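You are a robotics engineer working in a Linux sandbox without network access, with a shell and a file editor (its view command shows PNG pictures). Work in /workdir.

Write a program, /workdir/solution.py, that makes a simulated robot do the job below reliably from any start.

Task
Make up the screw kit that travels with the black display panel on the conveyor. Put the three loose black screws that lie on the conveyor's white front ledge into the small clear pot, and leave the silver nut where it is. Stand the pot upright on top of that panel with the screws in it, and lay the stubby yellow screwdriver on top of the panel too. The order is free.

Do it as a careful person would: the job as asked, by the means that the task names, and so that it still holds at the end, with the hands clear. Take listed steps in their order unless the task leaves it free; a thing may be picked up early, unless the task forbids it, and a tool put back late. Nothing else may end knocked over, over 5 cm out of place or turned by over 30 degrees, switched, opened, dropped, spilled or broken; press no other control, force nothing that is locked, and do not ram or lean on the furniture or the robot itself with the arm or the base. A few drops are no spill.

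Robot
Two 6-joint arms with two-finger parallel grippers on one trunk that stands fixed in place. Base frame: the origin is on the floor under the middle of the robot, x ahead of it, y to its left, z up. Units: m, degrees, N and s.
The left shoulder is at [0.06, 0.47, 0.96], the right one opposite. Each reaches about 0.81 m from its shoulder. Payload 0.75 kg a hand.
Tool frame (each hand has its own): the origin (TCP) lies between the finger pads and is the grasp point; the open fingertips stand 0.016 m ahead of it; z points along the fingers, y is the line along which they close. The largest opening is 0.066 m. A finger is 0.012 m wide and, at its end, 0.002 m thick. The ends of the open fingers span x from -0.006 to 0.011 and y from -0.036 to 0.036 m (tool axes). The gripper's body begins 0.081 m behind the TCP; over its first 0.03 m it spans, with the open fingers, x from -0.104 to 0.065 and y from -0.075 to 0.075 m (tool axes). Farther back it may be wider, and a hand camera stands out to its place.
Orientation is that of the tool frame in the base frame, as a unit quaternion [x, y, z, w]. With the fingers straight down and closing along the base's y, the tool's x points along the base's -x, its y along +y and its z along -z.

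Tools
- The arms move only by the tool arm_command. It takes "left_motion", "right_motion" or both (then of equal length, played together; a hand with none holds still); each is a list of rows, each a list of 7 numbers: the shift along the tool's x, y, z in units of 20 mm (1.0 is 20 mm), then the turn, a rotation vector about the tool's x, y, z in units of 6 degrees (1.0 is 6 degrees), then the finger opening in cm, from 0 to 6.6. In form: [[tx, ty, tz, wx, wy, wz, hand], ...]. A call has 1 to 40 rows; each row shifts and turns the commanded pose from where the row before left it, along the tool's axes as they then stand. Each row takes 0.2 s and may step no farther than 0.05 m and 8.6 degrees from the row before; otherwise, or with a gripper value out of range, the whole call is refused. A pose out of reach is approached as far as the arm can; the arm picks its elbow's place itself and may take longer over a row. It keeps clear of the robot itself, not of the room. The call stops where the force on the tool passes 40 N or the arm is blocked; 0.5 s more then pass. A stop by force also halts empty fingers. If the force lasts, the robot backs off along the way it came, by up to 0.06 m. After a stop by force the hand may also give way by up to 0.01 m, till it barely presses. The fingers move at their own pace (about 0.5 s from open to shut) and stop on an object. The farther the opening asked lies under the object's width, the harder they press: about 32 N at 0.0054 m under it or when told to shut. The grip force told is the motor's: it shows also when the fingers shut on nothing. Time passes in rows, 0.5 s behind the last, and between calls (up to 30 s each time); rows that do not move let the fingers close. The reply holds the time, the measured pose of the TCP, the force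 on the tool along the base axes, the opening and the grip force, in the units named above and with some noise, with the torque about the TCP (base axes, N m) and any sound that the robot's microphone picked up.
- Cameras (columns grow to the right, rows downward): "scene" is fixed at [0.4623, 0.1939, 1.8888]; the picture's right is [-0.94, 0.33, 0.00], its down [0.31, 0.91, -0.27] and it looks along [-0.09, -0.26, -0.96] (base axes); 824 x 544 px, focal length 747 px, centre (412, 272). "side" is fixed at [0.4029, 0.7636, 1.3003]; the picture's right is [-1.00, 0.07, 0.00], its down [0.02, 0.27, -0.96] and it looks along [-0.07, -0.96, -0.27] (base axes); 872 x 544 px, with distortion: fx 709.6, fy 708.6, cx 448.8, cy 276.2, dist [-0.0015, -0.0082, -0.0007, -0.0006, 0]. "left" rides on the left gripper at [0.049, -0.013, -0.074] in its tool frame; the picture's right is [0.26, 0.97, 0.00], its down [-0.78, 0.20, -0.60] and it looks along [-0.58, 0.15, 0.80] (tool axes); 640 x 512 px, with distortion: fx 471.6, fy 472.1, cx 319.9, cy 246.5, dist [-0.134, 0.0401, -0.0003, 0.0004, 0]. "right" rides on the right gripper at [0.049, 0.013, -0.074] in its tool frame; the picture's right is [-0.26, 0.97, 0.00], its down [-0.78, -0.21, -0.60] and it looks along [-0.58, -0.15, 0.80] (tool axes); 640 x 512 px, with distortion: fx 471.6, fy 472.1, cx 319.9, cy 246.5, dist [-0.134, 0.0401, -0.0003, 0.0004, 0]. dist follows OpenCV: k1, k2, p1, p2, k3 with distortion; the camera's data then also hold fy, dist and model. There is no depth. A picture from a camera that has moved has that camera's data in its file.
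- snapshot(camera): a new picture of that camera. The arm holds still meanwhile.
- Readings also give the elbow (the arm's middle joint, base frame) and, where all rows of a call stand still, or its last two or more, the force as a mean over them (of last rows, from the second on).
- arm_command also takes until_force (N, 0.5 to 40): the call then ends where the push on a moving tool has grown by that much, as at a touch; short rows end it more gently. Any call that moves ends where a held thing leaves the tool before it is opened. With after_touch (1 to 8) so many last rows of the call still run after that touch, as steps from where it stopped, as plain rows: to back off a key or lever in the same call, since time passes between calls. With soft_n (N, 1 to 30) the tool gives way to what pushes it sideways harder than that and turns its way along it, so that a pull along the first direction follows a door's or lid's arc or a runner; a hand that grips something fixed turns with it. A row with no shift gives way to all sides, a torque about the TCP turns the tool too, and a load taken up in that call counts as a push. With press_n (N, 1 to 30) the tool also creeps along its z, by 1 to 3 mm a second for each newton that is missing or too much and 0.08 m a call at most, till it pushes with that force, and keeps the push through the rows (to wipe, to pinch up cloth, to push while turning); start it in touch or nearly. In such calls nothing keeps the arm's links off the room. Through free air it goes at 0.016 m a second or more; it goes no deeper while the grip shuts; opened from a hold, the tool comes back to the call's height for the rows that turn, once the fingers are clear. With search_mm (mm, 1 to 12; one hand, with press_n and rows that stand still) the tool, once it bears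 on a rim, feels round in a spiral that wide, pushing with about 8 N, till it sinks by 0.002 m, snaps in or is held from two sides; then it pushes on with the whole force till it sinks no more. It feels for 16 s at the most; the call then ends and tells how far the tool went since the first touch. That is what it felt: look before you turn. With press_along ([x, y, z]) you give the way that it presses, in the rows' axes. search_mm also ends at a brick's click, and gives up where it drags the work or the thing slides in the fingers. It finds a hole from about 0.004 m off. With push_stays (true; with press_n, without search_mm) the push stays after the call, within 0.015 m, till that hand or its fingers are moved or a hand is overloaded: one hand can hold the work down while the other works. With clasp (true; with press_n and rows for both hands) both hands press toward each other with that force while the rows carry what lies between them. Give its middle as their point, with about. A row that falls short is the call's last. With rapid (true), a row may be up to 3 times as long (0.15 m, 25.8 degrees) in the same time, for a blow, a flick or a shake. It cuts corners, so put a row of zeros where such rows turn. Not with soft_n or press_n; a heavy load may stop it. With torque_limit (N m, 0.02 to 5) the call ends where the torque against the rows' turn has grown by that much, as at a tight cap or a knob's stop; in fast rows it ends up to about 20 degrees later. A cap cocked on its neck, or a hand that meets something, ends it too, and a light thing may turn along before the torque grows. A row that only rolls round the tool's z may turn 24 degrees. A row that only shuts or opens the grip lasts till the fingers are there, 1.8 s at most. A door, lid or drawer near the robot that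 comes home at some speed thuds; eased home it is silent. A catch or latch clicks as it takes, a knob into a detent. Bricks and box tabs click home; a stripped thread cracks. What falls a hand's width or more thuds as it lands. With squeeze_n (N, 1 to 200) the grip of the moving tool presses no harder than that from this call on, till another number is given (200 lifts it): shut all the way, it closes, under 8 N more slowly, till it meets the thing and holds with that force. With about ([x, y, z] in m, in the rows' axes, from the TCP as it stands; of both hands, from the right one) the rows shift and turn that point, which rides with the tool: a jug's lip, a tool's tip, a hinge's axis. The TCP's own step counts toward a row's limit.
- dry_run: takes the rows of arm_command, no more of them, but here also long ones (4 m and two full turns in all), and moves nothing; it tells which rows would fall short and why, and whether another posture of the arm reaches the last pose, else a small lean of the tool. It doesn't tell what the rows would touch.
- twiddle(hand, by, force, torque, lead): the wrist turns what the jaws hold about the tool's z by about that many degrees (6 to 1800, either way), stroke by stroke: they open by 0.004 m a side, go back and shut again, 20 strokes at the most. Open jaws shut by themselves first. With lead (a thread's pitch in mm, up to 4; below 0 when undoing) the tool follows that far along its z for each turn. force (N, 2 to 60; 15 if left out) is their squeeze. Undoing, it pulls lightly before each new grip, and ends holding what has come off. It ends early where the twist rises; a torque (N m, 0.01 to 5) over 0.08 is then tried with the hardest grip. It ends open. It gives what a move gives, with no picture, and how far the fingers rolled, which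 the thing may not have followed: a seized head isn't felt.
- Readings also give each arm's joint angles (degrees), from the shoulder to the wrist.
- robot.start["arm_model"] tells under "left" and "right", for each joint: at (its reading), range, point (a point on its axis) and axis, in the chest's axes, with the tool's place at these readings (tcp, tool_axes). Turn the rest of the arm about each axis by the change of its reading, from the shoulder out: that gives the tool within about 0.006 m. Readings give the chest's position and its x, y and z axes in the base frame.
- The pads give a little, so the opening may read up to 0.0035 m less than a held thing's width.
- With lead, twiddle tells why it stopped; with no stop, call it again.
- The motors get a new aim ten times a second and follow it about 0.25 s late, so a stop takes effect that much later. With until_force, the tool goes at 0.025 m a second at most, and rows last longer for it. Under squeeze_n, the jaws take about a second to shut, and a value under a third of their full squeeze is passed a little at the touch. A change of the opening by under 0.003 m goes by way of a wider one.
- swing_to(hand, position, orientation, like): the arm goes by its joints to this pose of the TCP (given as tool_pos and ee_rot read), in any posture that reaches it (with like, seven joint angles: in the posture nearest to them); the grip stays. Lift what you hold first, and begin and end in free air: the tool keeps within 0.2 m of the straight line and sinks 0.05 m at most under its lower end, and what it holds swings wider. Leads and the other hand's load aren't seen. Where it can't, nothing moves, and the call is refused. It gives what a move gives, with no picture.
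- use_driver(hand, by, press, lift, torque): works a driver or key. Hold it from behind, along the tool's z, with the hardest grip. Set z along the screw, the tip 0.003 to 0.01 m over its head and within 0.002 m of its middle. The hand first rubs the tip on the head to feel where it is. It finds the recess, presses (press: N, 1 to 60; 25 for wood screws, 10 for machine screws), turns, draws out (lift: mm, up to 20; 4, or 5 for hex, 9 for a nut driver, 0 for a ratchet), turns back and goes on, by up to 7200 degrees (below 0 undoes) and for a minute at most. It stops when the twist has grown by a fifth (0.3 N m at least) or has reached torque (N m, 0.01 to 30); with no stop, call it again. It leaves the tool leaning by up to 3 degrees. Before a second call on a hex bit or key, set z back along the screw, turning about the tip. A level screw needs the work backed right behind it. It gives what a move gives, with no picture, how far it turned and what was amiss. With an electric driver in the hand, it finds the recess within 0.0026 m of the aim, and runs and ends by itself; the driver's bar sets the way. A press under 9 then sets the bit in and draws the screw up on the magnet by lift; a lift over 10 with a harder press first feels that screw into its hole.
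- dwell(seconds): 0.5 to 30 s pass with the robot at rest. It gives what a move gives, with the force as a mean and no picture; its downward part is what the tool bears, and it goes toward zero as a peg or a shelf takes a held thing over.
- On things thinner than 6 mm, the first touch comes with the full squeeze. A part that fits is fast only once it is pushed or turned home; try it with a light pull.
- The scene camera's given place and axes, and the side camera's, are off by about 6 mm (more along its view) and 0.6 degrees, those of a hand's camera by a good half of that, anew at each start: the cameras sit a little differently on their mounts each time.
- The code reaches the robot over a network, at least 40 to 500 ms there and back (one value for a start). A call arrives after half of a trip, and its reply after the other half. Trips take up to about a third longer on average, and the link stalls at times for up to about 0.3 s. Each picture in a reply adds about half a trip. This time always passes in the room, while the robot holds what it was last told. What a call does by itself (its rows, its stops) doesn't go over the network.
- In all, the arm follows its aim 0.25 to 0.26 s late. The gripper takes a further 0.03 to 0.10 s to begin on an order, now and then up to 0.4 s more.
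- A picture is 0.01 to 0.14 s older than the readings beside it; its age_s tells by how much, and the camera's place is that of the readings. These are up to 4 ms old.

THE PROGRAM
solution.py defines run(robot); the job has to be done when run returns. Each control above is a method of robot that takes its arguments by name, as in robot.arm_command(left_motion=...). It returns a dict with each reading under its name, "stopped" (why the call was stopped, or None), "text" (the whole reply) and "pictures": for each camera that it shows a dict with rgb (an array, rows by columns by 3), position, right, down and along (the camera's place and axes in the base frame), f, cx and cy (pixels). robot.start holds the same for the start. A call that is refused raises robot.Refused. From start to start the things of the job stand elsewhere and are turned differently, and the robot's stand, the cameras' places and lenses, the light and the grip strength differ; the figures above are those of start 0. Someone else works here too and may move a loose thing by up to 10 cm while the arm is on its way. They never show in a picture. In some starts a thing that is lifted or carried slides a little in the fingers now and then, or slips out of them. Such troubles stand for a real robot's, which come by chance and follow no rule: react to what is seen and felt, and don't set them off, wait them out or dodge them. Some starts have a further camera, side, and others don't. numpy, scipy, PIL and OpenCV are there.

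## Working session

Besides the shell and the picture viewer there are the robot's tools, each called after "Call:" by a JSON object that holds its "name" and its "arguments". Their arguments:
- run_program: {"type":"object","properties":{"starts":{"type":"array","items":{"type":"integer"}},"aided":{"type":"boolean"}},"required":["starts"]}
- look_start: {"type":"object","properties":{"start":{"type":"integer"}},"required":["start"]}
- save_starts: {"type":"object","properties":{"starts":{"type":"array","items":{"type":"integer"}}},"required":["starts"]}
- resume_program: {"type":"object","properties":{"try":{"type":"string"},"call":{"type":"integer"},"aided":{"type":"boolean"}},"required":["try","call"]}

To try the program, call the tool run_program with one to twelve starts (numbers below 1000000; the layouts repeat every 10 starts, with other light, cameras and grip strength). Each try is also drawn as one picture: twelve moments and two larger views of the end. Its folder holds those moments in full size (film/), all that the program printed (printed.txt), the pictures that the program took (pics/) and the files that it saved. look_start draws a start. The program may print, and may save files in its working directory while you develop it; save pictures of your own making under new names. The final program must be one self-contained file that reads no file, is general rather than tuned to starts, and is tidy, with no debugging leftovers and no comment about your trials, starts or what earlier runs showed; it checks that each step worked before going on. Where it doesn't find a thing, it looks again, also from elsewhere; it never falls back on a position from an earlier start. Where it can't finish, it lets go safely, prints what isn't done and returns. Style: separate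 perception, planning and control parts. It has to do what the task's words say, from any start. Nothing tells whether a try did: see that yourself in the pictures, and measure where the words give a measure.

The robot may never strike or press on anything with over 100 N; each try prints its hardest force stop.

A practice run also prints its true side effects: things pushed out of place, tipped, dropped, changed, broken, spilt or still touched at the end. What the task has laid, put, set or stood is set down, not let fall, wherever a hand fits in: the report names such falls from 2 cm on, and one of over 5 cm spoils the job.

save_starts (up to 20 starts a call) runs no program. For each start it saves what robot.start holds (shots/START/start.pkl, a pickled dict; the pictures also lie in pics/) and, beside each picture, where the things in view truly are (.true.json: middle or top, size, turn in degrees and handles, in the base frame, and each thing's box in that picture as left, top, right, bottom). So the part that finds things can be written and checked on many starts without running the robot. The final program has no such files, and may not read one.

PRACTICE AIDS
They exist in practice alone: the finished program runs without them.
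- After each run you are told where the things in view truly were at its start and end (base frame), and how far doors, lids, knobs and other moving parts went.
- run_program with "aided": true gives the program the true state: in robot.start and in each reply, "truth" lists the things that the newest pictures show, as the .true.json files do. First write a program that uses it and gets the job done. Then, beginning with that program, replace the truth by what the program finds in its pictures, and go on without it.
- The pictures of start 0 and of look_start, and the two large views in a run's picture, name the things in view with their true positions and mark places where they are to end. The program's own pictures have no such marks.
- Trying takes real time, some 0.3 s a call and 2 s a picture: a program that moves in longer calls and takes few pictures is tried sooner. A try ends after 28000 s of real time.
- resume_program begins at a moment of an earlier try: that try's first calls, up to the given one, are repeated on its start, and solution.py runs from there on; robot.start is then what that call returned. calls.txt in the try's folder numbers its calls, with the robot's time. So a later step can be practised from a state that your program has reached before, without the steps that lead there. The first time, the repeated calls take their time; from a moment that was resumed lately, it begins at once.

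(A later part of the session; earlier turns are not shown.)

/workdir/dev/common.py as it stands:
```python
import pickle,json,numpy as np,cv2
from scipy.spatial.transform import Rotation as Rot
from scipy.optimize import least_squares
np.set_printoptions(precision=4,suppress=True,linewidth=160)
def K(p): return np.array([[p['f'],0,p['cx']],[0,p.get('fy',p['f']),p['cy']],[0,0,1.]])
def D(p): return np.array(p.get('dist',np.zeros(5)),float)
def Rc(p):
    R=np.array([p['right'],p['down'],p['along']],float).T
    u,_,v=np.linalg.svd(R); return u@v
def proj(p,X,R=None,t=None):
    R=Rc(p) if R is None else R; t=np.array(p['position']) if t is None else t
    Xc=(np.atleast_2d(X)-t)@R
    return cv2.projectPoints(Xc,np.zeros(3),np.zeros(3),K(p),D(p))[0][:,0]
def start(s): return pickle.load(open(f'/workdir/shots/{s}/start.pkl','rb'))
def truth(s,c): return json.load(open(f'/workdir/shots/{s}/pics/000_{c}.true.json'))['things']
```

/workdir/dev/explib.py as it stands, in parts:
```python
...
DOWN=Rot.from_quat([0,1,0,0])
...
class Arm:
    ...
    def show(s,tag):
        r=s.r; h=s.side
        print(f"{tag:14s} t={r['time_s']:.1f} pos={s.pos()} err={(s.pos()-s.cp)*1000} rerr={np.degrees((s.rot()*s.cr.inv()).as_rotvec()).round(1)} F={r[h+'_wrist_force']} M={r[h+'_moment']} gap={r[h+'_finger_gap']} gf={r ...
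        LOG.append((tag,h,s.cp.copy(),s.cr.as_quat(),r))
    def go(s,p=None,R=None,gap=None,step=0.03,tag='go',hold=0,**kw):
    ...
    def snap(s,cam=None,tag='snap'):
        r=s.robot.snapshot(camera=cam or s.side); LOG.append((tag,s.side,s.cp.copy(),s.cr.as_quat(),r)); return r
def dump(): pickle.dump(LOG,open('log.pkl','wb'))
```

Call:
{"name": "run_program", "arguments": {"starts": [0], "aided": true}}

```text
start 0: the program ran to its end; ended at 40 s after 43 calls; force stops 0; side effects: none; picture: runs/002_start0/film.png
truly, at the start (base frame, m): black screw middle [0.373, -0.178, 0.903], turned -90.0 degrees; small pot middle [0.349, -0.094, 0.915], turned -158.0 degrees; black screw middle [0.373, -0.042, 0.903], turned -90.0 degrees; black screw middle [0.353, 0.032, 0.903], turned -90.0 degrees; display panel middle [0.562, -0.031, 1.011], turned -90.0 degrees; stubby screwdriver middle [0.357, 0.163, 0.916], turned -149.0 degrees; front panel screw middle [0.492, -0.076, 1.022], turned to 1440.0 degrees (shut 0.0, open 1440.0); steel nut middle [0.363, 0.27, 0.903], turned -90.0 degrees; conveyor roller middle [0.441, 0.105, 0.881], turned to 0.0 degrees (shut 0.0, open 360.0); conveyor roller middle [0.441, 0.054, 0.881], turned to 0.0 degrees (shut 0.0, open 360.0); conveyor roller middle [0.441, -0.098, 0.881], turned to 0.0 degrees (shut 0.0, open 360.0); conveyor roller middle [0.441, -0.149, 0.881], turned to 0.0 degrees (shut 0.0, open 360.0); conveyor roller middle [0.441, 0.156, 0.881], turned to 0.0 degrees (shut 0.0, open 360.0); conveyor roller middle [0.441, -0.048, 0.881], turned to 0.0 degrees (shut 0.0, open 360.0); conveyor roller middle [0.441, 0.003, 0.881], turned to 0.0 degrees (shut 0.0, open 360.0);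 conveyor roller middle [0.441, -0.2, 0.881], turned to 0.0 degrees (shut 0.0, open 360.0)
truly, at the end (base frame, m): black screw middle [0.373, -0.178, 0.903], turned -90.0 degrees; small pot middle [0.349, -0.094, 0.915], turned -158.0 degrees; black screw middle [0.373, -0.042, 0.903], turned -90.0 degrees; black screw middle [0.353, 0.032, 0.903], turned -90.0 degrees; display panel middle [0.562, -0.031, 1.011], turned -90.0 degrees; stubby screwdriver middle [0.357, 0.163, 0.916], turned -149.0 degrees; conveyor roller middle [0.441, 0.41, 0.881], turned to 0.0 degrees (shut 0.0, open 360.0); conveyor roller middle [0.441, 0.511, 0.881], turned to 0.0 degrees (shut 0.0, open 360.0); steel nut middle [0.363, 0.27, 0.903], turned -90.0 degrees; conveyor roller middle [0.441, 0.257, 0.881], turned to 0.0 degrees (shut 0.0, open 360.0); conveyor roller middle [0.441, -0.352, 0.881], turned to 0.0 degrees (shut 0.0, open 360.0); conveyor roller middle [0.441, -0.302, 0.881], turned to 0.0 degrees (shut 0.0, open 360.0); conveyor roller middle [0.441, -0.403, 0.881], turned to 0.0 degrees (shut 0.0, open 360.0); conveyor roller middle [0.441, 0.206, 0.881], turned to 0.0 degrees (shut 0.0, open 360.0); conveyor roller middle [0.441, -0.251, 0.881], turned to 0.0 degrees (shut 0.0, open 360.0); conveyor roller middle [0.441, -0.454, 0.881], turned to 0.0 degrees (shut 0.0, open 360.0)
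truly, parts that move: front panel screw turns from 0 (shut) to 1440 (open) degrees: 1440 at the start, 1440 to 1440 on the way, 1440 at the end; conveyor roller turns from 0 (shut) to 360 (open) degrees: 0 at the start, 0 to 0 on the way, 0 at the end; conveyor roller turns from 0 (shut) to 360 (open) degrees: 0 at the start, 0 to 0 on the way, 0 at the end; conveyor roller turns from 0 (shut) to 360 (open) degrees: 0 at the start, 0 to 0 on the way, 0 at the end; conveyor roller turns from 0 (shut) to 360 (open) degrees: 0 at the start, 0 to 0 on the way, 0 at the end; conveyor roller turns from 0 (shut) to 360 (open) degrees: 0 at the start, 0 to 0 on the way, 0 at the end; conveyor roller turns from 0 (shut) to 360 (open) degrees: 0 at the start, 0 to 0 on the way, 0 at the end; conveyor roller turns from 0 (shut) to 360 (open) degrees: 0 at the start, 0 to 0 on the way, 0 at the end
 commanded pose now lies on the row's line, as far along as the tool got pics=[]
time_s: 29.0
left_tool_pos: [0.3392, 0.3995, 0.9515]
left_ee_rot: [0.002, 1.0, -0.005, -0.004]
left_wrist_force: [5.3, -2.4, 2.3]
left_moment: [0.1, 0.01, 0.02]
left_finger_gap: 0.02
left_gripper_force: 0.0
left_joint angles: [13.7, -8.9, 0.0, 121.4, 0.8, 68.0, 13.2]
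left_elbow: [0.072, 0.467, 1.266]
right_tool_pos: [0.2507, -0.3503, 1.1682]
right_ee_rot: [0.001, 1.0, -0.001, -0.004]
right_wrist_force: [-1.9, -2.1, -2.0]
right_moment: [0.02, 0.17, 0.07]
right_finger_gap: 0.066
right_gripper_force: 0.1
right_joint angles: [31.9, -21.3, 0.0, 90.4, 0.2, 111.4, 32.1]
right_elbow: [0.015, -0.4981, 1.261]
left joints allow a turn about the tool's z of: [180.0, -160.0]
chest position: [-0.0001, -0.0001, 0.9602]
chest axes: [[1.0, 0.0, 0.0], [0.0, 1.0, 0.0], [0.0, 0.0, 1.0]]
stopped in row 3 (left hand): the force on the tool changed by as much as was asked; the commanded pose now lies on the row's line, as far along as the tool got
zero           t=30.3 pos=[0.3402 0.399  0.9508] err=[ 1.  -0.5 -0.7] rerr=[-0.8  0.2 -0.2] F=[8.9, -2.1, 3.4] M=[0.19, 0.42, -0.01] gap=0.02 gf=0.1 q=[13.7, -8.9, 0.0, 121.5, 0.9, 67.5, 13.2] stop=None pics=[]
up             t=31.3 pos=[0.339  0.3998 0.9926] err=[-0.2  0.3 -8.9] rerr=[-0.6  1.1 -0.2] F=[1.7, -1.0, -8.0] M=[-0.05, -0.38, 0.02] gap=0.02 gf=0.2 q=[13.5, -11.1, 0.0, 115.3, 0.8, 76.8, 13.1] stop=None pics=[]
up             t=32.6 pos=[0.3413 0.4012 1.0711] err=[ 1.3  1.2 -8.9] rerr=[-0.6  1.1 -0.2] F=[1.8, -1.1, -8.1] M=[-0.02, -0.37, 0.04] gap=0.02 gf=0.0 q=[13.2, -12.5, 0.0, 101.5, 0.8, 92.0, 13.0] stop=None pics=[]
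side           t=33.8 pos=[0.3431 0.4511 1.1108] err=[ 3.1  1.1 -9.2] rerr=[-0.8  1.3  0. ] F=[1.8, -0.6, -7.4] M=[-0.12, -0.45, 0.0] gap=0.02 gf=0.0 q=[3.2, -12.8, 0.0, 94.2, 0.9, 99.9, 3.3] stop=None pics=[]
side90         t=37.2 pos=[0.342  0.4527 1.1139] err=[ 2.   2.7 -6.1] rerr=[-0.9  1.4 -0.2] F=[6.7, 0.1, 0.1] M=[0.08, 0.22, -0.02] gap=0.02 gf=0.0 q=[2.8, -13.0, 0.0, 93.8, 1.0, 100.4, 92.7] stop=None pics=[]
go             t=38.5 pos=[0.342  0.4528 1.1141] err=[ 2.   2.8 -5.9] rerr=[-0.9  1.2 -0.2] F=[7.0, -1.1, 2.9] M=[0.1, 0.39, 0.03] gap=0.0 gf=25.5 q=[2.8, -13.0, 0.0, 93.8, 1.0, 100.4, 92.8] stop=None pics=[]
go             t=40.0 pos=[0.342  0.4528 1.1143] err=[ 2.   2.8 -5.7] rerr=[-1.1  1.2 -0.2] F=[7.5, -2.3, 2.5] M=[0.09, 0.38, 0.05] gap=0.0658 gf=0.0 q=[2.7, -13.1, 0.0, 93.8, 1.1, 100.4, 92.7] stop=None pics=[]
```

```bash
cd /workdir; ls runs/002_start0 runs/002_start0/pics; grep -v '^\(left\|right\|chest\)' runs/002_start0/printed.txt | cut -c1-260 | sed 's/q=\[.*\] stop/stop/' | head -30; head -5 runs/002_start0/calls.txt | cut -c1-200
```

```text
runs/002_start0:
calls.txt
film
film.png
log.pkl
pics
printed.txt
solution.py

runs/002_start0/pics:
000_left.json
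000_left.png
000_right.json
000_right.png
000_scene.json
000_scene.png
000_side.json
000_side.png
007_left.json
007_left.png
009_left.json
009_left.png
011_left.json
011_left.png
014_left.json
014_left.png
016_left.json
016_left.png
018_left.json
018_left.png
034_left.json
034_left.png
042_side.json
042_side.png
045_side.json
045_side.png
047_side.json
047_side.png
049_side.json
049_side.png
R away         t=2.3 pos=[ 0.252  -0.3474  1.1691] err=[ 2.   2.6 -0.9] rerr=[0.7 0.1 0.1] F=[7.7, 5.7, 7.4] M=[0.29, -0.26, 0.01] gap=0.066 gf=0.1 stop=None pics=[]
time_s: 2.3
['stopped', 'text', 'time_s', 'left_tool_pos', 'left_ee_rot', 'left_wrist_force', 'left_moment', 'left_finger_gap', 'left_gripper_force', 'left_joint angles', 'left_elbow', 'right_tool_pos', 'right_ee_rot', 'right_wrist_force', 'right_moment', 'right_finger_ga
zero           t=3.3 pos=[0.2718 0.1023 1.1716] err=[-0.1 -0.1 -0.7] rerr=[0. 0. 0.] F=[5.8, -8.3, 9.9] M=[0.36, 0.11, 0.03] gap=0.066 gf=0.0 stop=None pics=[]
zero           t=4.4 pos=[0.2718 0.1023 1.1715] err=[-0.1 -0.1 -0.8] rerr=[0. 0. 0.] F=[4.0, -8.4, 9.2] M=[0.38, 0.15, 0.05] gap=0.066 gf=0.1 stop=None pics=[]
over ledge     t=7.2 pos=[0.341  0.3992 1.047 ] err=[ 1.  -0.8 -3. ] rerr=[-0.2  1.4 -0.1] F=[14.2, -3.7, 5.3] M=[0.16, 0.4, -0.01] gap=0.066 gf=0.1 stop=None pics=[]
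zero           t=8.3 pos=[0.3411 0.4007 1.0466] err=[ 1.1  0.7 -3.4] rerr=[-0.5  1.3 -0.1] F=[12.3, -3.4, 4.9] M=[0.17, 0.46, 0.03] gap=0.066 gf=0.1 stop=None pics=[]
taken ['stopped', 'text', 'taken', 'truth', 'pictures']
lower          t=9.8 pos=[0.3398 0.4004 0.9762] err=[-0.2  0.4  6.2] rerr=[-0.8 -0.5  0. ] F=[0.6, 0.9, 6.8] M=[0.17, 0.31, -0.02] gap=0.066 gf=0.1 stop=None pics=[]
gap4.5         t=11.1 pos=[0.3394 0.3999 0.974 ] err=[-0.6 -0.1  4. ] rerr=[-0.7 -0.2 -0.1] F=[-0.5, 0.9, 5.1] M=[0.09, 0.27, -0.03] gap=0.0451 gf=0.1 stop=None pics=[]
gap2.5         t=12.3 pos=[0.3395 0.3998 0.9734] err=[-0.5 -0.2  3.4] rerr=[-0.8 -0.3 -0.1] F=[2.5, -1.1, 6.3] M=[0.11, 0.44, 0.02] gap=0.0251 gf=0.0 stop=None pics=[]
gap1.0         t=13.6 pos=[0.3394 0.3999 0.9731] err=[-0.6 -0.1  3.1] rerr=[-0.8 -0.3 -0.1] F=[1.6, -0.3, 5.7] M=[0.17, 0.43, -0.02] gap=0.0099 gf=0.1 stop=None pics=[]
gap0           t=15.0 pos=[0.3394 0.3998 0.9727] err=[-0.6 -0.2  2.7] rerr=[-0.8 -0.3 -0.1] F=[1.5, -0.4, 4.7] M=[0.13, 0.46, -0.01] gap=0.0 gf=24.1 stop=None pics=[]
go             t=16.2 pos=[0.3393 0.3998 0.9725] err=[-0.7 -0.2  2.5] rerr=[-0.8 -0.3 -0.1] F=[0.4, 0.1, 2.9] M=[0.12, 0.14, 0.01] gap=0.02 gf=0.0 stop=None pics=[]
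z0.95          t=17.1 pos=[0.3399 0.3996 0.9554] err=[-0.1 -0.4  5.4] rerr=[-0.9 -0.8 -0.1] F=[0.8, -0.5, 7.8] M=[0.16, 0.37, -0.01] gap=0.02 gf=0.0 stop=None pics=[]
z0.94          t=17.9 pos=[0.3403 0.3993 0.9452] err=[ 0.3 -0.7  5.2] rerr=[-0.9 -0.7 -0.1] F=[0.5, -0.4, 7.8] M=[0.19, 0.39, 0.0] gap=0.02 gf=0.0 stop=None pics=[]
z0.935         t=18.8 pos=[0.3406 0.3994 0.9404] err=[ 0.6 -0.6  5.4] rerr=[-0.9 -0.7 -0.1] F=[1.2, -0.7, 7.5] M=[0.18, 0.45, -0.05] gap=0.02 gf=0.0 stop=None pics=[]
z0.93          t=19.6 pos=[0.3403 0.3994 0.9352] err=[ 0.3 -0.6  5.2] rerr=[-0.9 -0.7  0. ] F=[0.1, 0.0, 7.6] M=[0.18, 0.45, 0.01] gap=0.02 gf=0.2 stop=None pics=[]
z0.927         t=20.5 pos=[0.3407 0.3994 0.9324] err=[ 0.7 -0.6  5.4] rerr=[-0.8 -0.7  0. ] F=[0.2, -0.7, 6.9] M=[0.21, 0.42, -0.02] gap=0.02 gf=0.0 stop=None pics=[]
z0.924         t=21.3 pos=[0.3408 0.3993 0.9294] err=[ 0.8 -0.7  5.4] rerr=[-0.9 -0.7  0. ] F=[1.3, -0.2, 7.5] M=[0.21, 0.43, -0.01] gap=0.02 gf=0.1 stop=None pics=[]
z0.921         t=22.2 pos=[0.3404 0.3992 0.9259] err=[ 0.4 -0.8  4.9] rerr=[-0.8 -0.7  0. ] F=[0.3, -0.4, 6.8] M=[0.16, 0.43, -0.03] gap=0.02 gf=0.0 stop=None pics=[]
z0.918         t=23.0 pos=[0.3403 0.3995 0.9227] err=[ 0.3 -0.5  4.7] rerr=[-0.9 -0.7  0. ] F=[0.3, -0.9, 7.1] M=[0.17, 0.4, -0.01] gap=0.02 gf=0.1 stop=None pics=[]
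z0.915         t=23.9 pos=[0.3409 0.3992 0.9203] err=[ 0.9 -0.8  5.3] rerr=[-0.9 -0.7  0. ] F=[0.5, 0.3, 8.3] M=[0.19, 0.42, -0.02] gap=0.02 gf=0.2 stop=None pics=[]
z0.912         t=24.7 pos=[0.3399 0.3993 0.9166] err=[-0.1 -0.7  4.6] rerr=[-0.8 -0.7 -0.1] F=[0.7, 0.6, 7.5] M=[0.15, 0.41, -0.03] gap=0.02 gf=0.1 stop=None pics=[]
z0.909         t=25.6 pos=[0.3402 0.3992 0.9162] err=[ 0.2 -0.8  7.2] rerr=[-0.9 -0.8 -0.2] F=[-0.4, 0.6, 18.1] M=[0.04, 0.61, -0.1] gap=0.0196 gf=0.0 stop=None pics=[]
z0.906         t=26.5 pos=[0.3406 0.399  0.9161] err=[ 0.6 -1.  10.1] rerr=[-0.9 -0.9 -0.3] F=[-2.5, 0.6, 31.1] M=[0.0, 0.76, -0.14] gap=0.0191 gf=0.0 stop=None pics=[]
up             t=27.7 pos=[0.3371 0.4    0.9506] err=[-2.9  0.  -9.4] rerr=[-0.5  1.3 -0.2] F=[1.7, 0.1, -8.2] M=[-0.04, -0.38, -0.05] gap=0.02 gf=0.0 stop=None pics=[]
touch          t=29.0 pos=[0.3392 0.3995 0.9515] err=[-0.8 -0.5 61.5] rerr=[-0.6  0.5 -0.2] F=[5.3, -2.4, 2.3] M=[0.1, 0.01, 0.02] gap=0.02 gf=0.0 stop=stopped in row 3 (left hand): the force on the tool changed by a
time_s: 29.0
stopped in row 3 (left hand): the force on the tool changed by as much as was asked; the commanded pose now lies on the row's line, as far along as the tool got
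1 2.3 s arm_command
2 3.3 s arm_command
3 4.4 s arm_command
4 7.2 s arm_command
5 8.3 s arm_command
```

```bash
cd /workdir; cat > dev/tile.py <<'E'
import sys,cv2,numpy as np
def tile(ims,cols,size=None):
    if size: ims=[cv2.resize(i,size,interpolation=cv2.INTER_AREA if size[0]<i.shape[1] else cv2.INTER_CUBIC) for i in ims]
    while len(ims)%cols: ims.append(np.zeros_like(ims[0]))
    return np.vstack([np.hstack(ims[i:i+cols]) for i in range(0,len(ims),cols)])
if __name__=='__main__':
    out,cols,sc=sys.argv[1],int(sys.argv[2]),float(sys.argv[3])
    ims=[]
    for f in sys.argv[4:]:
        i=cv2.imread(f); cv2.putText(i,f.split('/')[-1][:-4],(5,i.shape[0]-8),0,0.7,(0,255,0),2); ims.append(i)
    cv2.imwrite(out,tile(ims,cols,(int(ims[0].shape[1]*sc),int(ims[0].shape[0]*sc))))
E
cd runs/002_start0/pics; python3 ../../../dev/tile.py /workdir/pics/a.png 3 0.8 007_left.png 009_left.png 014_left.png 016_left.png 018_left.png 034_left.png;  python3 ../../../dev/tile.py /workdir/pics/b.png 2 0.9 04?_side.png
```

```text
(no output)
```

View /workdir/pics/a.png

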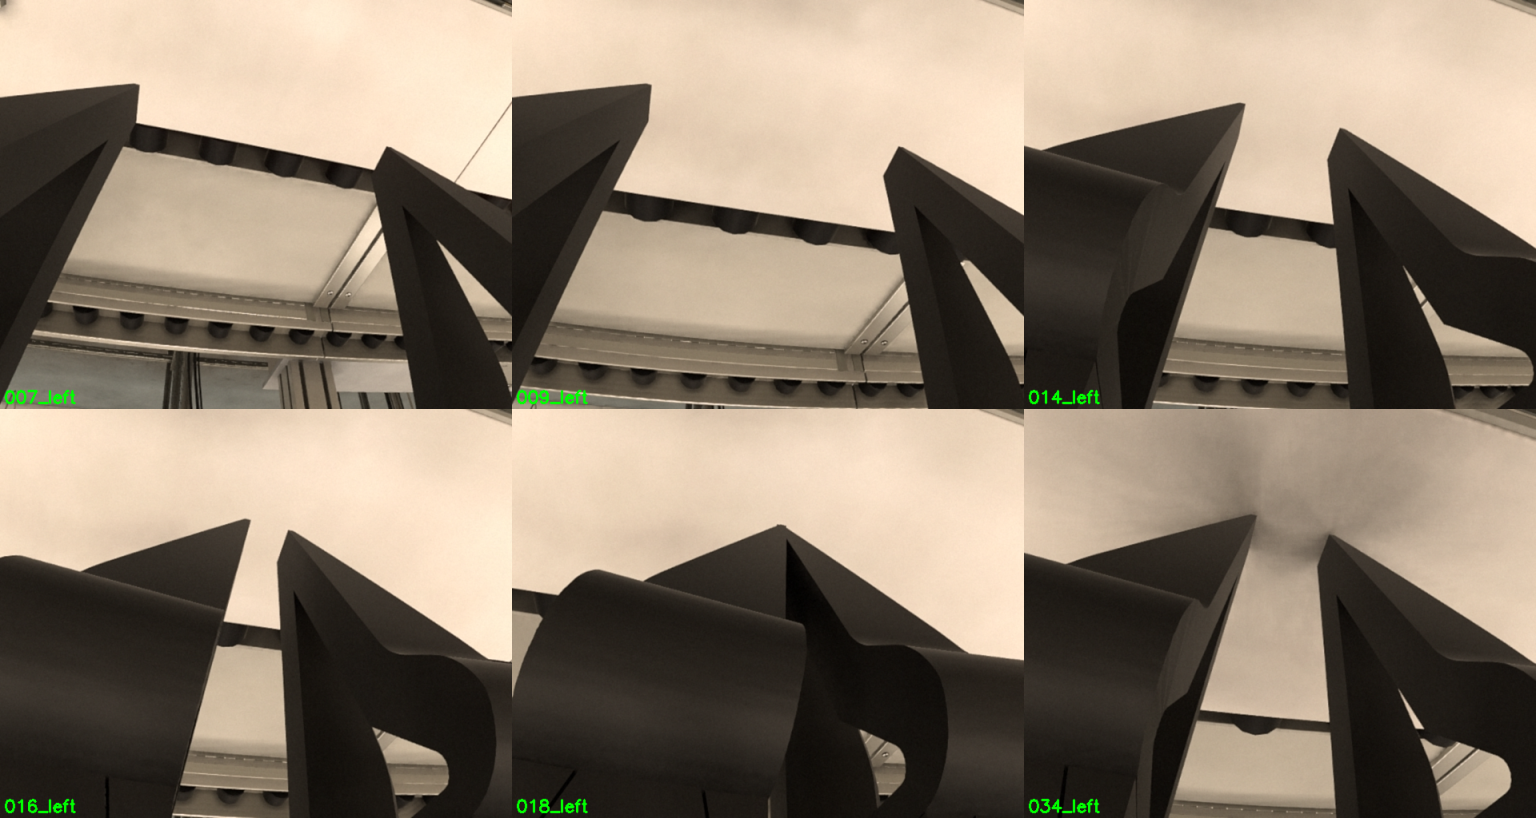

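View /workdir/pics/b.png

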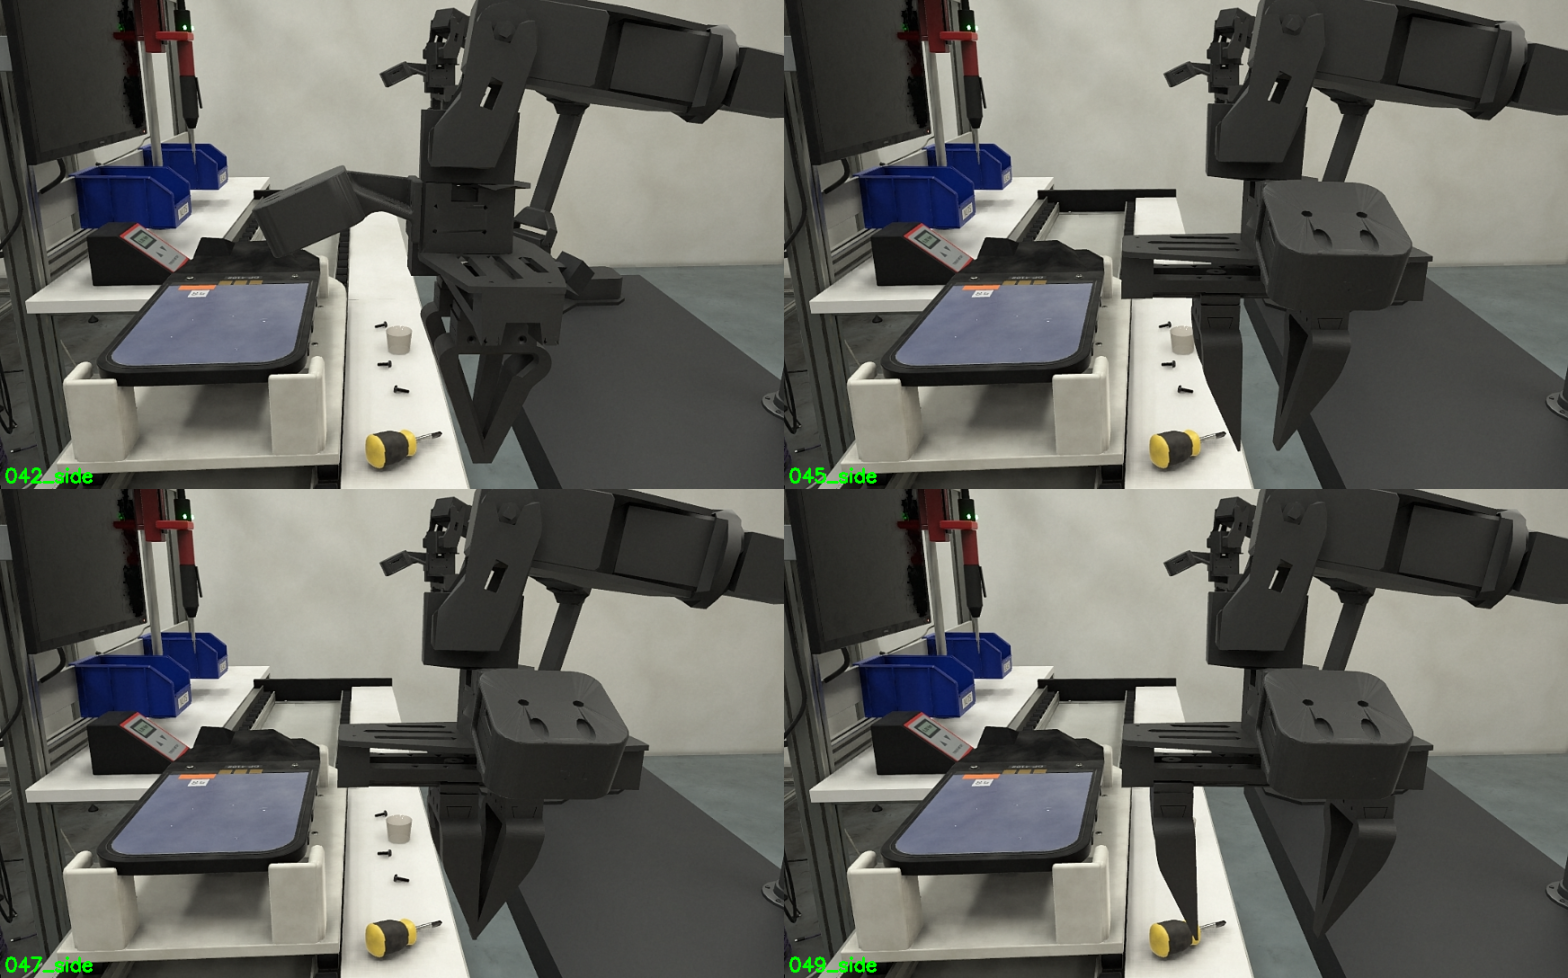

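```bash
cd /workdir/dev; cat > a2.py <<'E'
from common import *
def ortho(p,o,ex,ey,w,h):
    j,i=np.meshgrid(np.arange(w),np.arange(h))
    X=np.array(o)+j[...,None]*np.array(ex)+i[...,None]*np.array(ey)
    u=proj(p,X.reshape(-1,3)).reshape(h,w,2).astype(np.float32)
    return cv2.remap(p['rgb'],u,None,cv2.INTER_CUBIC)[:,:,::-1].copy()
def grid(im,step,lx,ly):
    im=(255*(im/255.)**0.6).astype(np.uint8); o=im.copy()
    for k in range(0,im.shape[1],step): cv2.line(o,(k,0),(k,9999),(0,255,0),1)
    for k in range(0,im.shape[0],step): cv2.line(o,(0,k),(9999,k),(0,255,0),1)
    im=cv2.addWeighted(im,.75,o,.25,0)
    for k in range(0,im.shape[1],step): cv2.putText(im,lx(k),(k+2,12),0,0.4,(0,0,255),1)
    for k in range(0,im.shape[0],step): cv2.putText(im,ly(k),(2,k-2),0,0.4,(0,0,255),1)
    return im
if __name__=='__main__':
    L=pickle.load(open('../runs/002_start0/log.pkl','rb'))
    S=[e[4]['pictures']['side'] for e in L if 'side' in e[4].get('pictures',{})]
    r=0.0004
    a=ortho(S[0],[0.3431+0.14,0.4511+0.012,1.1108+0.2],[-r,0,0],[0,0,-r],600,600)
    b=ortho(S[3],[0.342+0.12,0.4528,1.1143+0.2],[-r,0,0],[0,0,-r],600,600)
    a=grid(a,50,lambda k:str(round(k*.4-140)),lambda k:str(round(k*.4-200)))
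    b=grid(b,50,lambda k:str(round(k*.4-120)),lambda k:str(round(k*.4-200)))
    p=start(17)['pictures']['scene']; p=start(8)['pictures']['scene']
    c=grid(ortho(p,[0.70,0.4,0.9],[0,-.001,0],[-.001,0,0],700,500),50,lambda k:str(400-k),lambda k:str(700-k))
    d=grid(ortho(p,[0.70,0.4,1.023],[0,-.001,0],[-.001,0,0],700,500),50,lambda k:str(400-k),lambda k:str(700-k))
    cv2.imwrite('../pics/a.png',np.vstack([np.hstack([a,b,np.zeros((600,200,3),np.uint8)]),np.hstack([c,d])]))
E
python3 a2.py
```

```text
(no output)
```

View /workdir/pics/a.png

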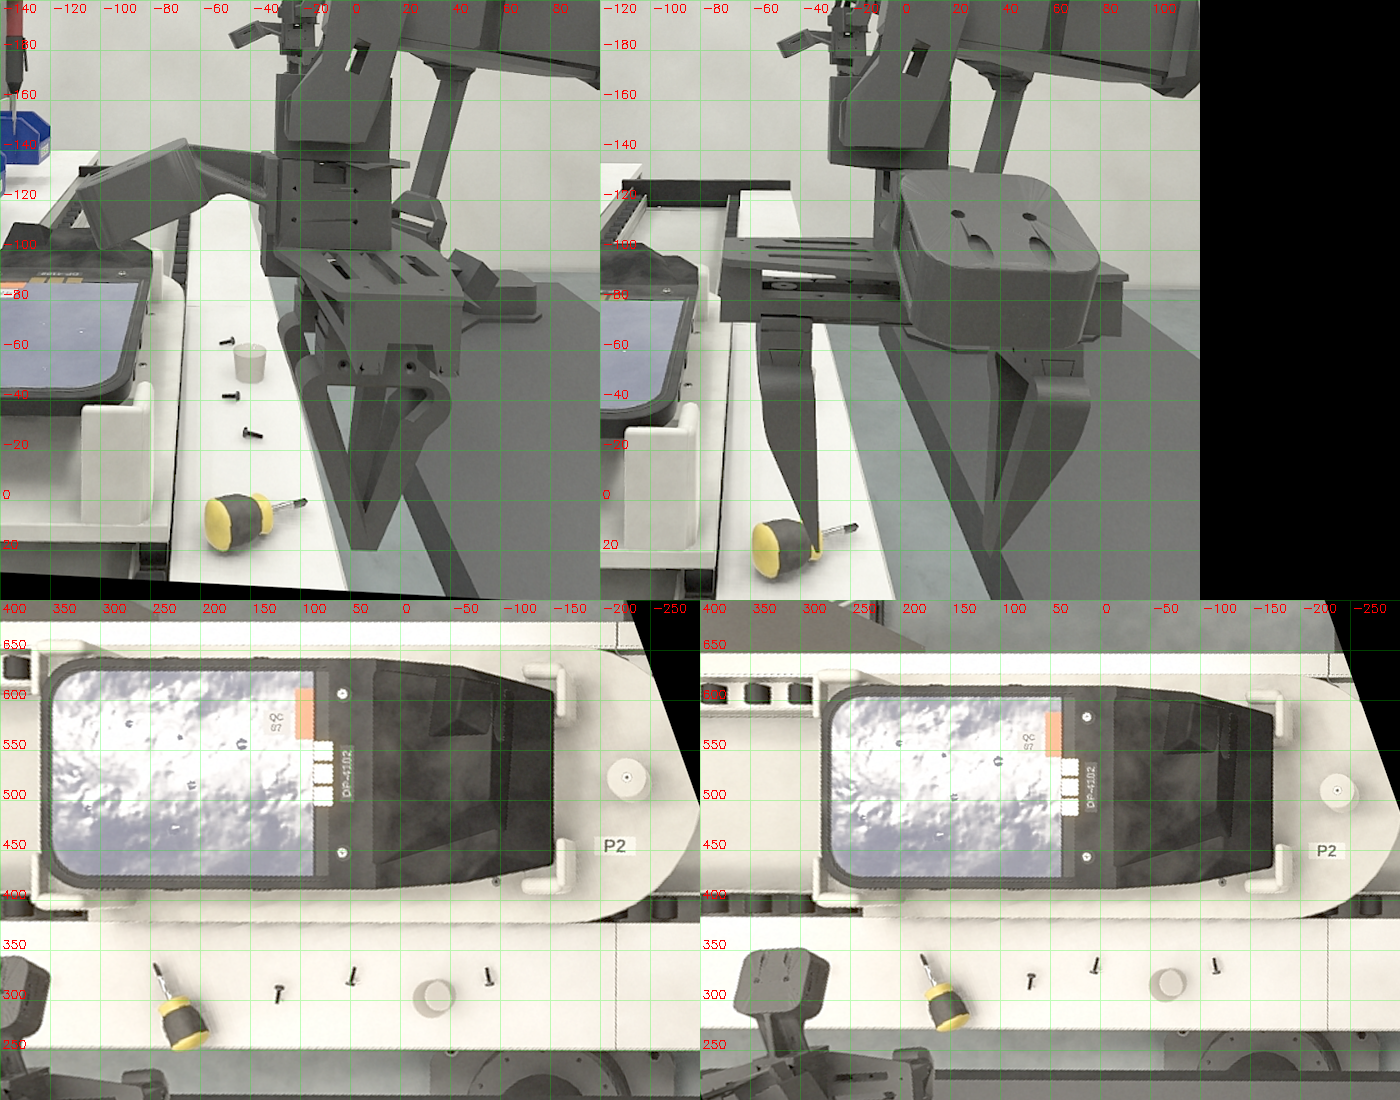

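```bash
cd /workdir; cat >> dev/explib.py <<'E'
def ori(yaw,lx=0,ly=0): return Rot.from_rotvec(np.radians([ly,-lx,0]))*Rot.from_euler('z',yaw,degrees=True)*DOWN
def things(robot):
    T={}
    tr=robot.start['truth']
    if isinstance(tr,dict): tr=tr['things']
    for t in tr: T.setdefault(t['name'],[]).append(t)
    return T
E
cat dev/explib.py | sed 's/^        print(f"{tag/        open("out.txt","a").write("\\n"+f"{tag/' > solution.py; cat >> solution.py <<'E'
def run(robot):
    L=Arm(robot,'left'); R=Arm(robot,'right')
    T=things(robot)
    S=sorted([np.array(t['centre']) for t in T['black screw']],key=lambda c:c[1])
    pot=np.array(T['small pot'][0]['centre']); pan=np.array(T['display panel'][0]['centre']); drv=np.array(T['stubby screwdriver'][0]['handles'][0])
    Z=np.array([0,0,1.])
    try:
        R.go([0.26,-0.55,1.15],ori(90),step=0.045); L.go([0.26,0.6,1.15],ori(-90),step=0.045)
        L.snap('scene')
        for A,yaw,s,sg in((R,180,S[0],1),(L,-180,S[2],-1)):
            A.go(s+[-0.03,0,0.18],ori(yaw,15,10*sg),tag='high',step=0.045); A.snap(tag='screw')
            A.go(s+0.10*Z,ori(yaw,12),gap=2.0,tag='mid'); A.snap(tag='screw')
            A.go(s+0.06*Z,tag='low'); A.snap(tag='screw')
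            A.go(s+0.06*Z+[0,0.02,0],tag='y+'); A.snap(tag='screw')
            A.go(s+0.06*Z+[0,0.0,0],tag='y-'); A.snap(tag='screw')
            A.go(s+0.06*Z+[-0.02,0.0,0],tag='x-'); A.snap(tag='screw')
            A.go(s+0.035*Z,tag='lowest'); A.snap(tag='screw')
            A.go(s+0.10*Z,tag='up'); A.snap(tag='screw')
            A.go(pot+0.10*Z,ori(yaw,15,18*sg),gap=0.5,tag='pot'); A.snap(tag='pot')
            A.go(pot+0.055*Z,tag='pot'); A.snap(tag='pot')
            A.go(pot+0.09*Z,ori(yaw+35*sg,30*0.82,30*0.57*sg),gap=6.6,tag='potlean'); A.snap(tag='pot')
            A.go([pot[0],pot[1]-sg*0.05,1.11],tag='up')
            if A is L:
                A.go([pan[0]-0.06,pan[1]+0.13,1.11],tag='panel'); A.snap(tag='panel')
                A.go([pan[0]-0.05,pan[1]+0.13,1.07],tag='panel'); A.snap(tag='panel')
                A.go([drv[0],drv[1],1.10],ori(yaw,12),tag='drv'); A.snap(tag='drv')
                A.go(drv+0.07*Z,tag='drv'); A.snap(tag='drv')
                A.go(drv+0.2*Z,tag='drv'); A.go(R=ori(-90,10,-10)); A.snap(tag='drv');A.go(drv+0.2*Z-[0.05,0,0],R=ori(0)); A.snap(tag='drv')
            A.go([0.26,-0.55*sg,1.15],ori(90*sg),step=0.045)
    finally: dump()
E
```

```text
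(no output)
```

Call:
{"name": "run_program", "arguments": {"starts": [3,5,8], "aided": true}}

```text
start 3: the program ran to its end; ended at 70 s after 64 calls; force stops 0; side effects: none; picture: runs/003_start3/film.png
truly, at the start (base frame, m): black screw middle [0.323, -0.128, 0.903], turned -90.0 degrees; small pot middle [0.305, -0.071, 0.915], turned -46.0 degrees; black screw middle [0.323, 0.008, 0.903], turned -90.0 degrees; black screw middle [0.303, 0.082, 0.903], turned -90.0 degrees; display panel middle [0.512, 0.019, 1.011], turned -90.0 degrees; stubby screwdriver middle [0.314, 0.254, 0.916], turned -155.0 degrees; front panel screw middle [0.442, -0.026, 1.022], turned to 1440.0 degrees (shut 0.0, open 1440.0); conveyor roller middle [0.391, -0.099, 0.881], turned to 0.0 degrees (shut 0.0, open 360.0); conveyor roller middle [0.391, -0.15, 0.881], turned to 0.0 degrees (shut 0.0, open 360.0); conveyor roller middle [0.391, -0.048, 0.881], turned to 0.0 degrees (shut 0.0, open 360.0); conveyor roller middle [0.391, 0.155, 0.881], turned to 0.0 degrees (shut 0.0, open 360.0); conveyor roller middle [0.391, 0.104, 0.881], turned to 0.0 degrees (shut 0.0, open 360.0); conveyor roller middle [0.391, -0.201, 0.881], turned to 0.0 degrees (shut 0.0, open 360.0); conveyor roller middle [0.391, 0.206, 0.881], turned to 0.0 degrees (shut 0.0, open 360.0); conveyor roller middle [0.391, 0.002, 0.881], turned to 0.0 degrees (shut 0.0, open 360.0); conveyor roller middle [0.391, 0.053, 0.881], turned to 0.0 degrees (shut 0.0, open 360.0)
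truly, at the end (base frame, m): black screw middle [0.323, -0.128, 0.903], turned -90.0 degrees; small pot middle [0.305, -0.071, 0.915], turned -46.0 degrees; black screw middle [0.323, 0.008, 0.903], turned -90.0 degrees; black screw middle [0.303, 0.082, 0.903], turned -90.0 degrees; display panel middle [0.512, 0.019, 1.011], turned -90.0 degrees; stubby screwdriver middle [0.304, 0.208, 0.916], turned -163.0 degrees; conveyor roller middle [0.391, 0.561, 0.881], turned to 0.0 degrees (shut 0.0, open 360.0); conveyor roller middle [0.391, -0.556, 0.881], turned to -0.0 degrees (shut 0.0, open 360.0); conveyor roller middle [0.391, 0.51, 0.881], turned to 0.0 degrees (shut 0.0, open 360.0); conveyor roller middle [0.391, -0.506, 0.881], turned to -0.0 degrees (shut 0.0, open 360.0); conveyor roller middle [0.391, -0.607, 0.881], turned to -0.0 degrees (shut 0.0, open 360.0); conveyor roller middle [0.391, 0.46, 0.881], turned to 0.0 degrees (shut 0.0, open 360.0); conveyor roller middle [0.391, -0.455, 0.881], turned to 0.0 degrees (shut 0.0, open 360.0); conveyor roller middle [0.391, 0.663, 0.881], turned to 0.0 degrees (shut 0.0, open 360.0); conveyor roller middle [0.391, -0.658, 0.881], turned to -0.0 degrees (shut 0.0, open 360.0); conveyor roller middle [0.391, -0.404, 0.881], turned to 0.0 degrees (shut 0.0, open 360.0)
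truly, parts that move: front panel screw turns from 0 (shut) to 1440 (open) degrees: 1440 at the start, 1440 to 1440 on the way, 1440 at the end; conveyor roller turns from 0 (shut) to 360 (open) degrees: 0 at the start, 0 to 0 on the way, 0 at the end; conveyor roller turns from 0 (shut) to 360 (open) degrees: 0 at the start, 0 to 0 on the way, 0 at the end; conveyor roller turns from 0 (shut) to 360 (open) degrees: 0 at the start, 0 to 0 on the way, 0 at the end; conveyor roller turns from 0 (shut) to 360 (open) degrees: 0 at the start, 0 to 0 on the way, 0 at the end; conveyor roller turns from 0 (shut) to 360 (open) degrees: 0 at the start, 0 to 0 on the way, 0 at the end; conveyor roller turns from 0 (shut) to 360 (open) degrees: 0 at the start, 0 to 0 on the way, 0 at the end; conveyor roller turns from 0 (shut) to 360 (open) degrees: 0 at the start, 0 to 0 on the way, 0 at the end

start 5: the program ran to its end; ended at 63 s after 64 calls; force stops 0; side effects: none; picture: runs/003_start5/film.png
truly, at the start (base frame, m): black screw middle [0.373, -0.078, 0.903], turned -90.0 degrees; small pot middle [0.363, 0.006, 0.915], turned 40.0 degrees; black screw middle [0.373, 0.058, 0.903], turned -90.0 degrees; black screw middle [0.353, 0.132, 0.903], turned -90.0 degrees; display panel middle [0.562, 0.069, 1.011], turned -90.0 degrees; stubby screwdriver middle [0.339, 0.258, 0.916], turned -151.0 degrees; conveyor roller middle [0.441, -0.456, 0.881], turned to -0.0 degrees (shut 0.0, open 360.0); conveyor roller middle [0.441, -0.506, 0.881], turned to -0.0 degrees (shut 0.0, open 360.0); conveyor roller middle [0.441, -0.405, 0.881], turned to 0.0 degrees (shut 0.0, open 360.0); conveyor roller middle [0.441, -0.557, 0.881], turned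 to -0.0 degrees (shut 0.0, open 360.0); steel nut middle [0.363, 0.37, 0.903], turned -90.0 degrees; conveyor roller middle [0.441, -0.354, 0.881], turned to 0.0 degrees (shut 0.0, open 360.0); conveyor roller middle [0.441, 0.205, 0.881], turned to 0.0 degrees (shut 0.0, open 360.0); conveyor roller middle [0.441, 0.256, 0.881], turned to 0.0 degrees (shut 0.0, open 360.0); conveyor roller middle [0.441, 0.154, 0.881], turned to 0.0 degrees (shut 0.0, open 360.0); conveyor roller middle [0.441, -0.608, 0.881], turned to -0.0 degrees (shut 0.0, open 360.0)
truly, at the end (base frame, m): black screw middle [0.373, -0.078, 0.903], turned -90.0 degrees; small pot middle [0.363, 0.006, 0.915], turned 40.0 degrees; black screw middle [0.373, 0.058, 0.903], turned -90.0 degrees; black screw middle [0.353, 0.132, 0.903], turned -90.0 degrees; display panel middle [0.562, 0.069, 1.011], turned -90.0 degrees; stubby screwdriver middle [0.339, 0.258, 0.916], turned -151.0 degrees; steel nut middle [0.363, 0.37, 0.903], turned -90.0 degrees; conveyor roller middle [0.441, -0.557, 0.881], turned to -0.0 degrees (shut 0.0, open 360.0); conveyor roller middle [0.441, -0.506, 0.881], turned to -0.0 degrees (shut 0.0, open 360.0); conveyor roller middle [0.441, -0.608, 0.881], turned to -0.0 degrees (shut 0.0, open 360.0); conveyor roller middle [0.441, -0.456, 0.881], turned to -0.0 degrees (shut 0.0, open 360.0); conveyor roller middle [0.441, -0.659, 0.881], turned to -0.0 degrees (shut 0.0, open 360.0); conveyor roller middle [0.441, 0.51, 0.881], turned to 0.0 degrees (shut 0.0, open 360.0); conveyor roller middle [0.441, 0.459, 0.881], turned to 0.0 degrees (shut 0.0, open 360.0); conveyor roller middle [0.441, 0.56, 0.881], turned to 0.0 degrees (shut 0.0, open 360.0); conveyor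 roller middle [0.441, -0.405, 0.881], turned to 0.0 degrees (shut 0.0, open 360.0)
truly, parts that move: conveyor roller turns from 0 (shut) to 360 (open) degrees: -0 at the start, -0 to -0 on the way, -0 at the end; conveyor roller turns from 0 (shut) to 360 (open) degrees: -0 at the start, -0 to -0 on the way, -0 at the end; conveyor roller turns from 0 (shut) to 360 (open) degrees: 0 at the start, 0 to 0 on the way, 0 at the end; conveyor roller turns from 0 (shut) to 360 (open) degrees: -0 at the start, -0 to -0 on the way, -0 at the end; conveyor roller turns from 0 (shut) to 360 (open) degrees: 0 at the start, 0 to 0 on the way, 0 at the end; conveyor roller turns from 0 (shut) to 360 (open) degrees: 0 at the start, 0 to 0 on the way, 0 at the end; conveyor roller turns from 0 (shut) to 360 (open) degrees: 0 at the start, 0 to 0 on the way, 0 at the end; conveyor roller turns from 0 (shut) to 360 (open) degrees: 0 at the start, 0 to 0 on the way, 0 at the end

start 8: the program ran to its end; ended at 86 s after 64 calls; force stops 0; side effects: none; picture: runs/003_start8/film.png
truly, at the start (base frame, m): black screw middle [0.323, -0.078, 0.903], turned -90.0 degrees; small pot middle [0.303, -0.029, 0.915], turned 135.0 degrees; black screw middle [0.323, 0.058, 0.903], turned -90.0 degrees; black screw middle [0.303, 0.132, 0.903], turned -90.0 degrees; display panel middle [0.512, 0.069, 1.011], turned -90.0 degrees; stubby screwdriver middle [0.294, 0.232, 0.916], turned 30.0 degrees; front panel screw middle [0.442, 0.024, 1.022], turned to 1440.0 degrees (shut 0.0, open 1440.0); conveyor roller middle [0.391, -0.456, 0.881], turned to -0.0 degrees (shut 0.0, open 360.0); conveyor roller middle [0.391, -0.506, 0.881], turned to -0.0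 degrees (shut 0.0, open 360.0); conveyor roller middle [0.391, -0.405, 0.881], turned to 0.0 degrees (shut 0.0, open 360.0); conveyor roller middle [0.391, -0.557, 0.881], turned to -0.0 degrees (shut 0.0, open 360.0); conveyor roller middle [0.391, -0.354, 0.881], turned to 0.0 degrees (shut 0.0, open 360.0); conveyor roller middle [0.391, 0.154, 0.881], turned to 0.0 degrees (shut 0.0, open 360.0); conveyor roller middle [0.391, 0.103, 0.881], turned to 0.0 degrees (shut 0.0, open 360.0); conveyor roller middle [0.391, -0.608, 0.881], turned to -0.0 degrees (shut 0.0, open 360.0); conveyor roller middle [0.391, 0.205, 0.881], turned to 0.0 degrees (shut 0.0, open 360.0)
truly, at the end (base frame, m): black screw middle [0.323, -0.078, 0.903], turned -90.0 degrees; small pot middle [0.303, -0.029, 0.915], turned 135.0 degrees; black screw middle [0.323, 0.058, 0.903], turned -90.0 degrees; black screw middle [0.303, 0.132, 0.903], turned -90.0 degrees; display panel middle [0.512, 0.069, 1.011], turned -90.0 degrees; stubby screwdriver middle [0.294, 0.232, 0.916], turned 30.0 degrees; conveyor roller middle [0.391, -0.557, 0.881], turned to -0.0 degrees (shut 0.0, open 360.0); steel nut middle [0.313, 0.37, 0.903], turned -90.0 degrees; conveyor roller middle [0.391, -0.506, 0.881], turned to -0.0 degrees (shut 0.0, open 360.0); conveyor roller middle [0.391, -0.608, 0.881], turned to -0.0 degrees (shut 0.0, open 360.0); conveyor roller middle [0.391, 0.51, 0.881], turned to 0.0 degrees (shut 0.0, open 360.0); conveyor roller middle [0.391, 0.56, 0.881], turned to 0.0 degrees (shut 0.0, open 360.0); conveyor roller middle [0.391, -0.456, 0.881], turned to -0.0 degrees (shut 0.0, open 360.0); conveyor roller middle [0.391, 0.459, 0.881], turned to 0.0 degrees (shut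 0.0, open 360.0); conveyor roller middle [0.391, -0.659, 0.881], turned to -0.0 degrees (shut 0.0, open 360.0); conveyor roller middle [0.391, 0.611, 0.881], turned to 0.0 degrees (shut 0.0, open 360.0)
truly, parts that move: front panel screw turns from 0 (shut) to 1440 (open) degrees: 1440 at the start, 1440 to 1440 on the way, 1440 at the end; conveyor roller turns from 0 (shut) to 360 (open) degrees: -0 at the start, -0 to -0 on the way, -0 at the end; conveyor roller turns from 0 (shut) to 360 (open) degrees: -0 at the start, -0 to -0 on the way, -0 at the end; conveyor roller turns from 0 (shut) to 360 (open) degrees: 0 at the start, 0 to 0 on the way, 0 at the end; conveyor roller turns from 0 (shut) to 360 (open) degrees: -0 at the start, -0 to -0 on the way, -0 at the end; conveyor roller turns from 0 (shut) to 360 (open) degrees: 0 at the start, 0 to 0 on the way, 0 at the end; conveyor roller turns from 0 (shut) to 360 (open) degrees: 0 at the start, 0 to 0 on the way, 0 at the end; conveyor roller turns from 0 (shut) to 360 (open) degrees: 0 at the start, 0 to 0 on the way, 0 at the end
```

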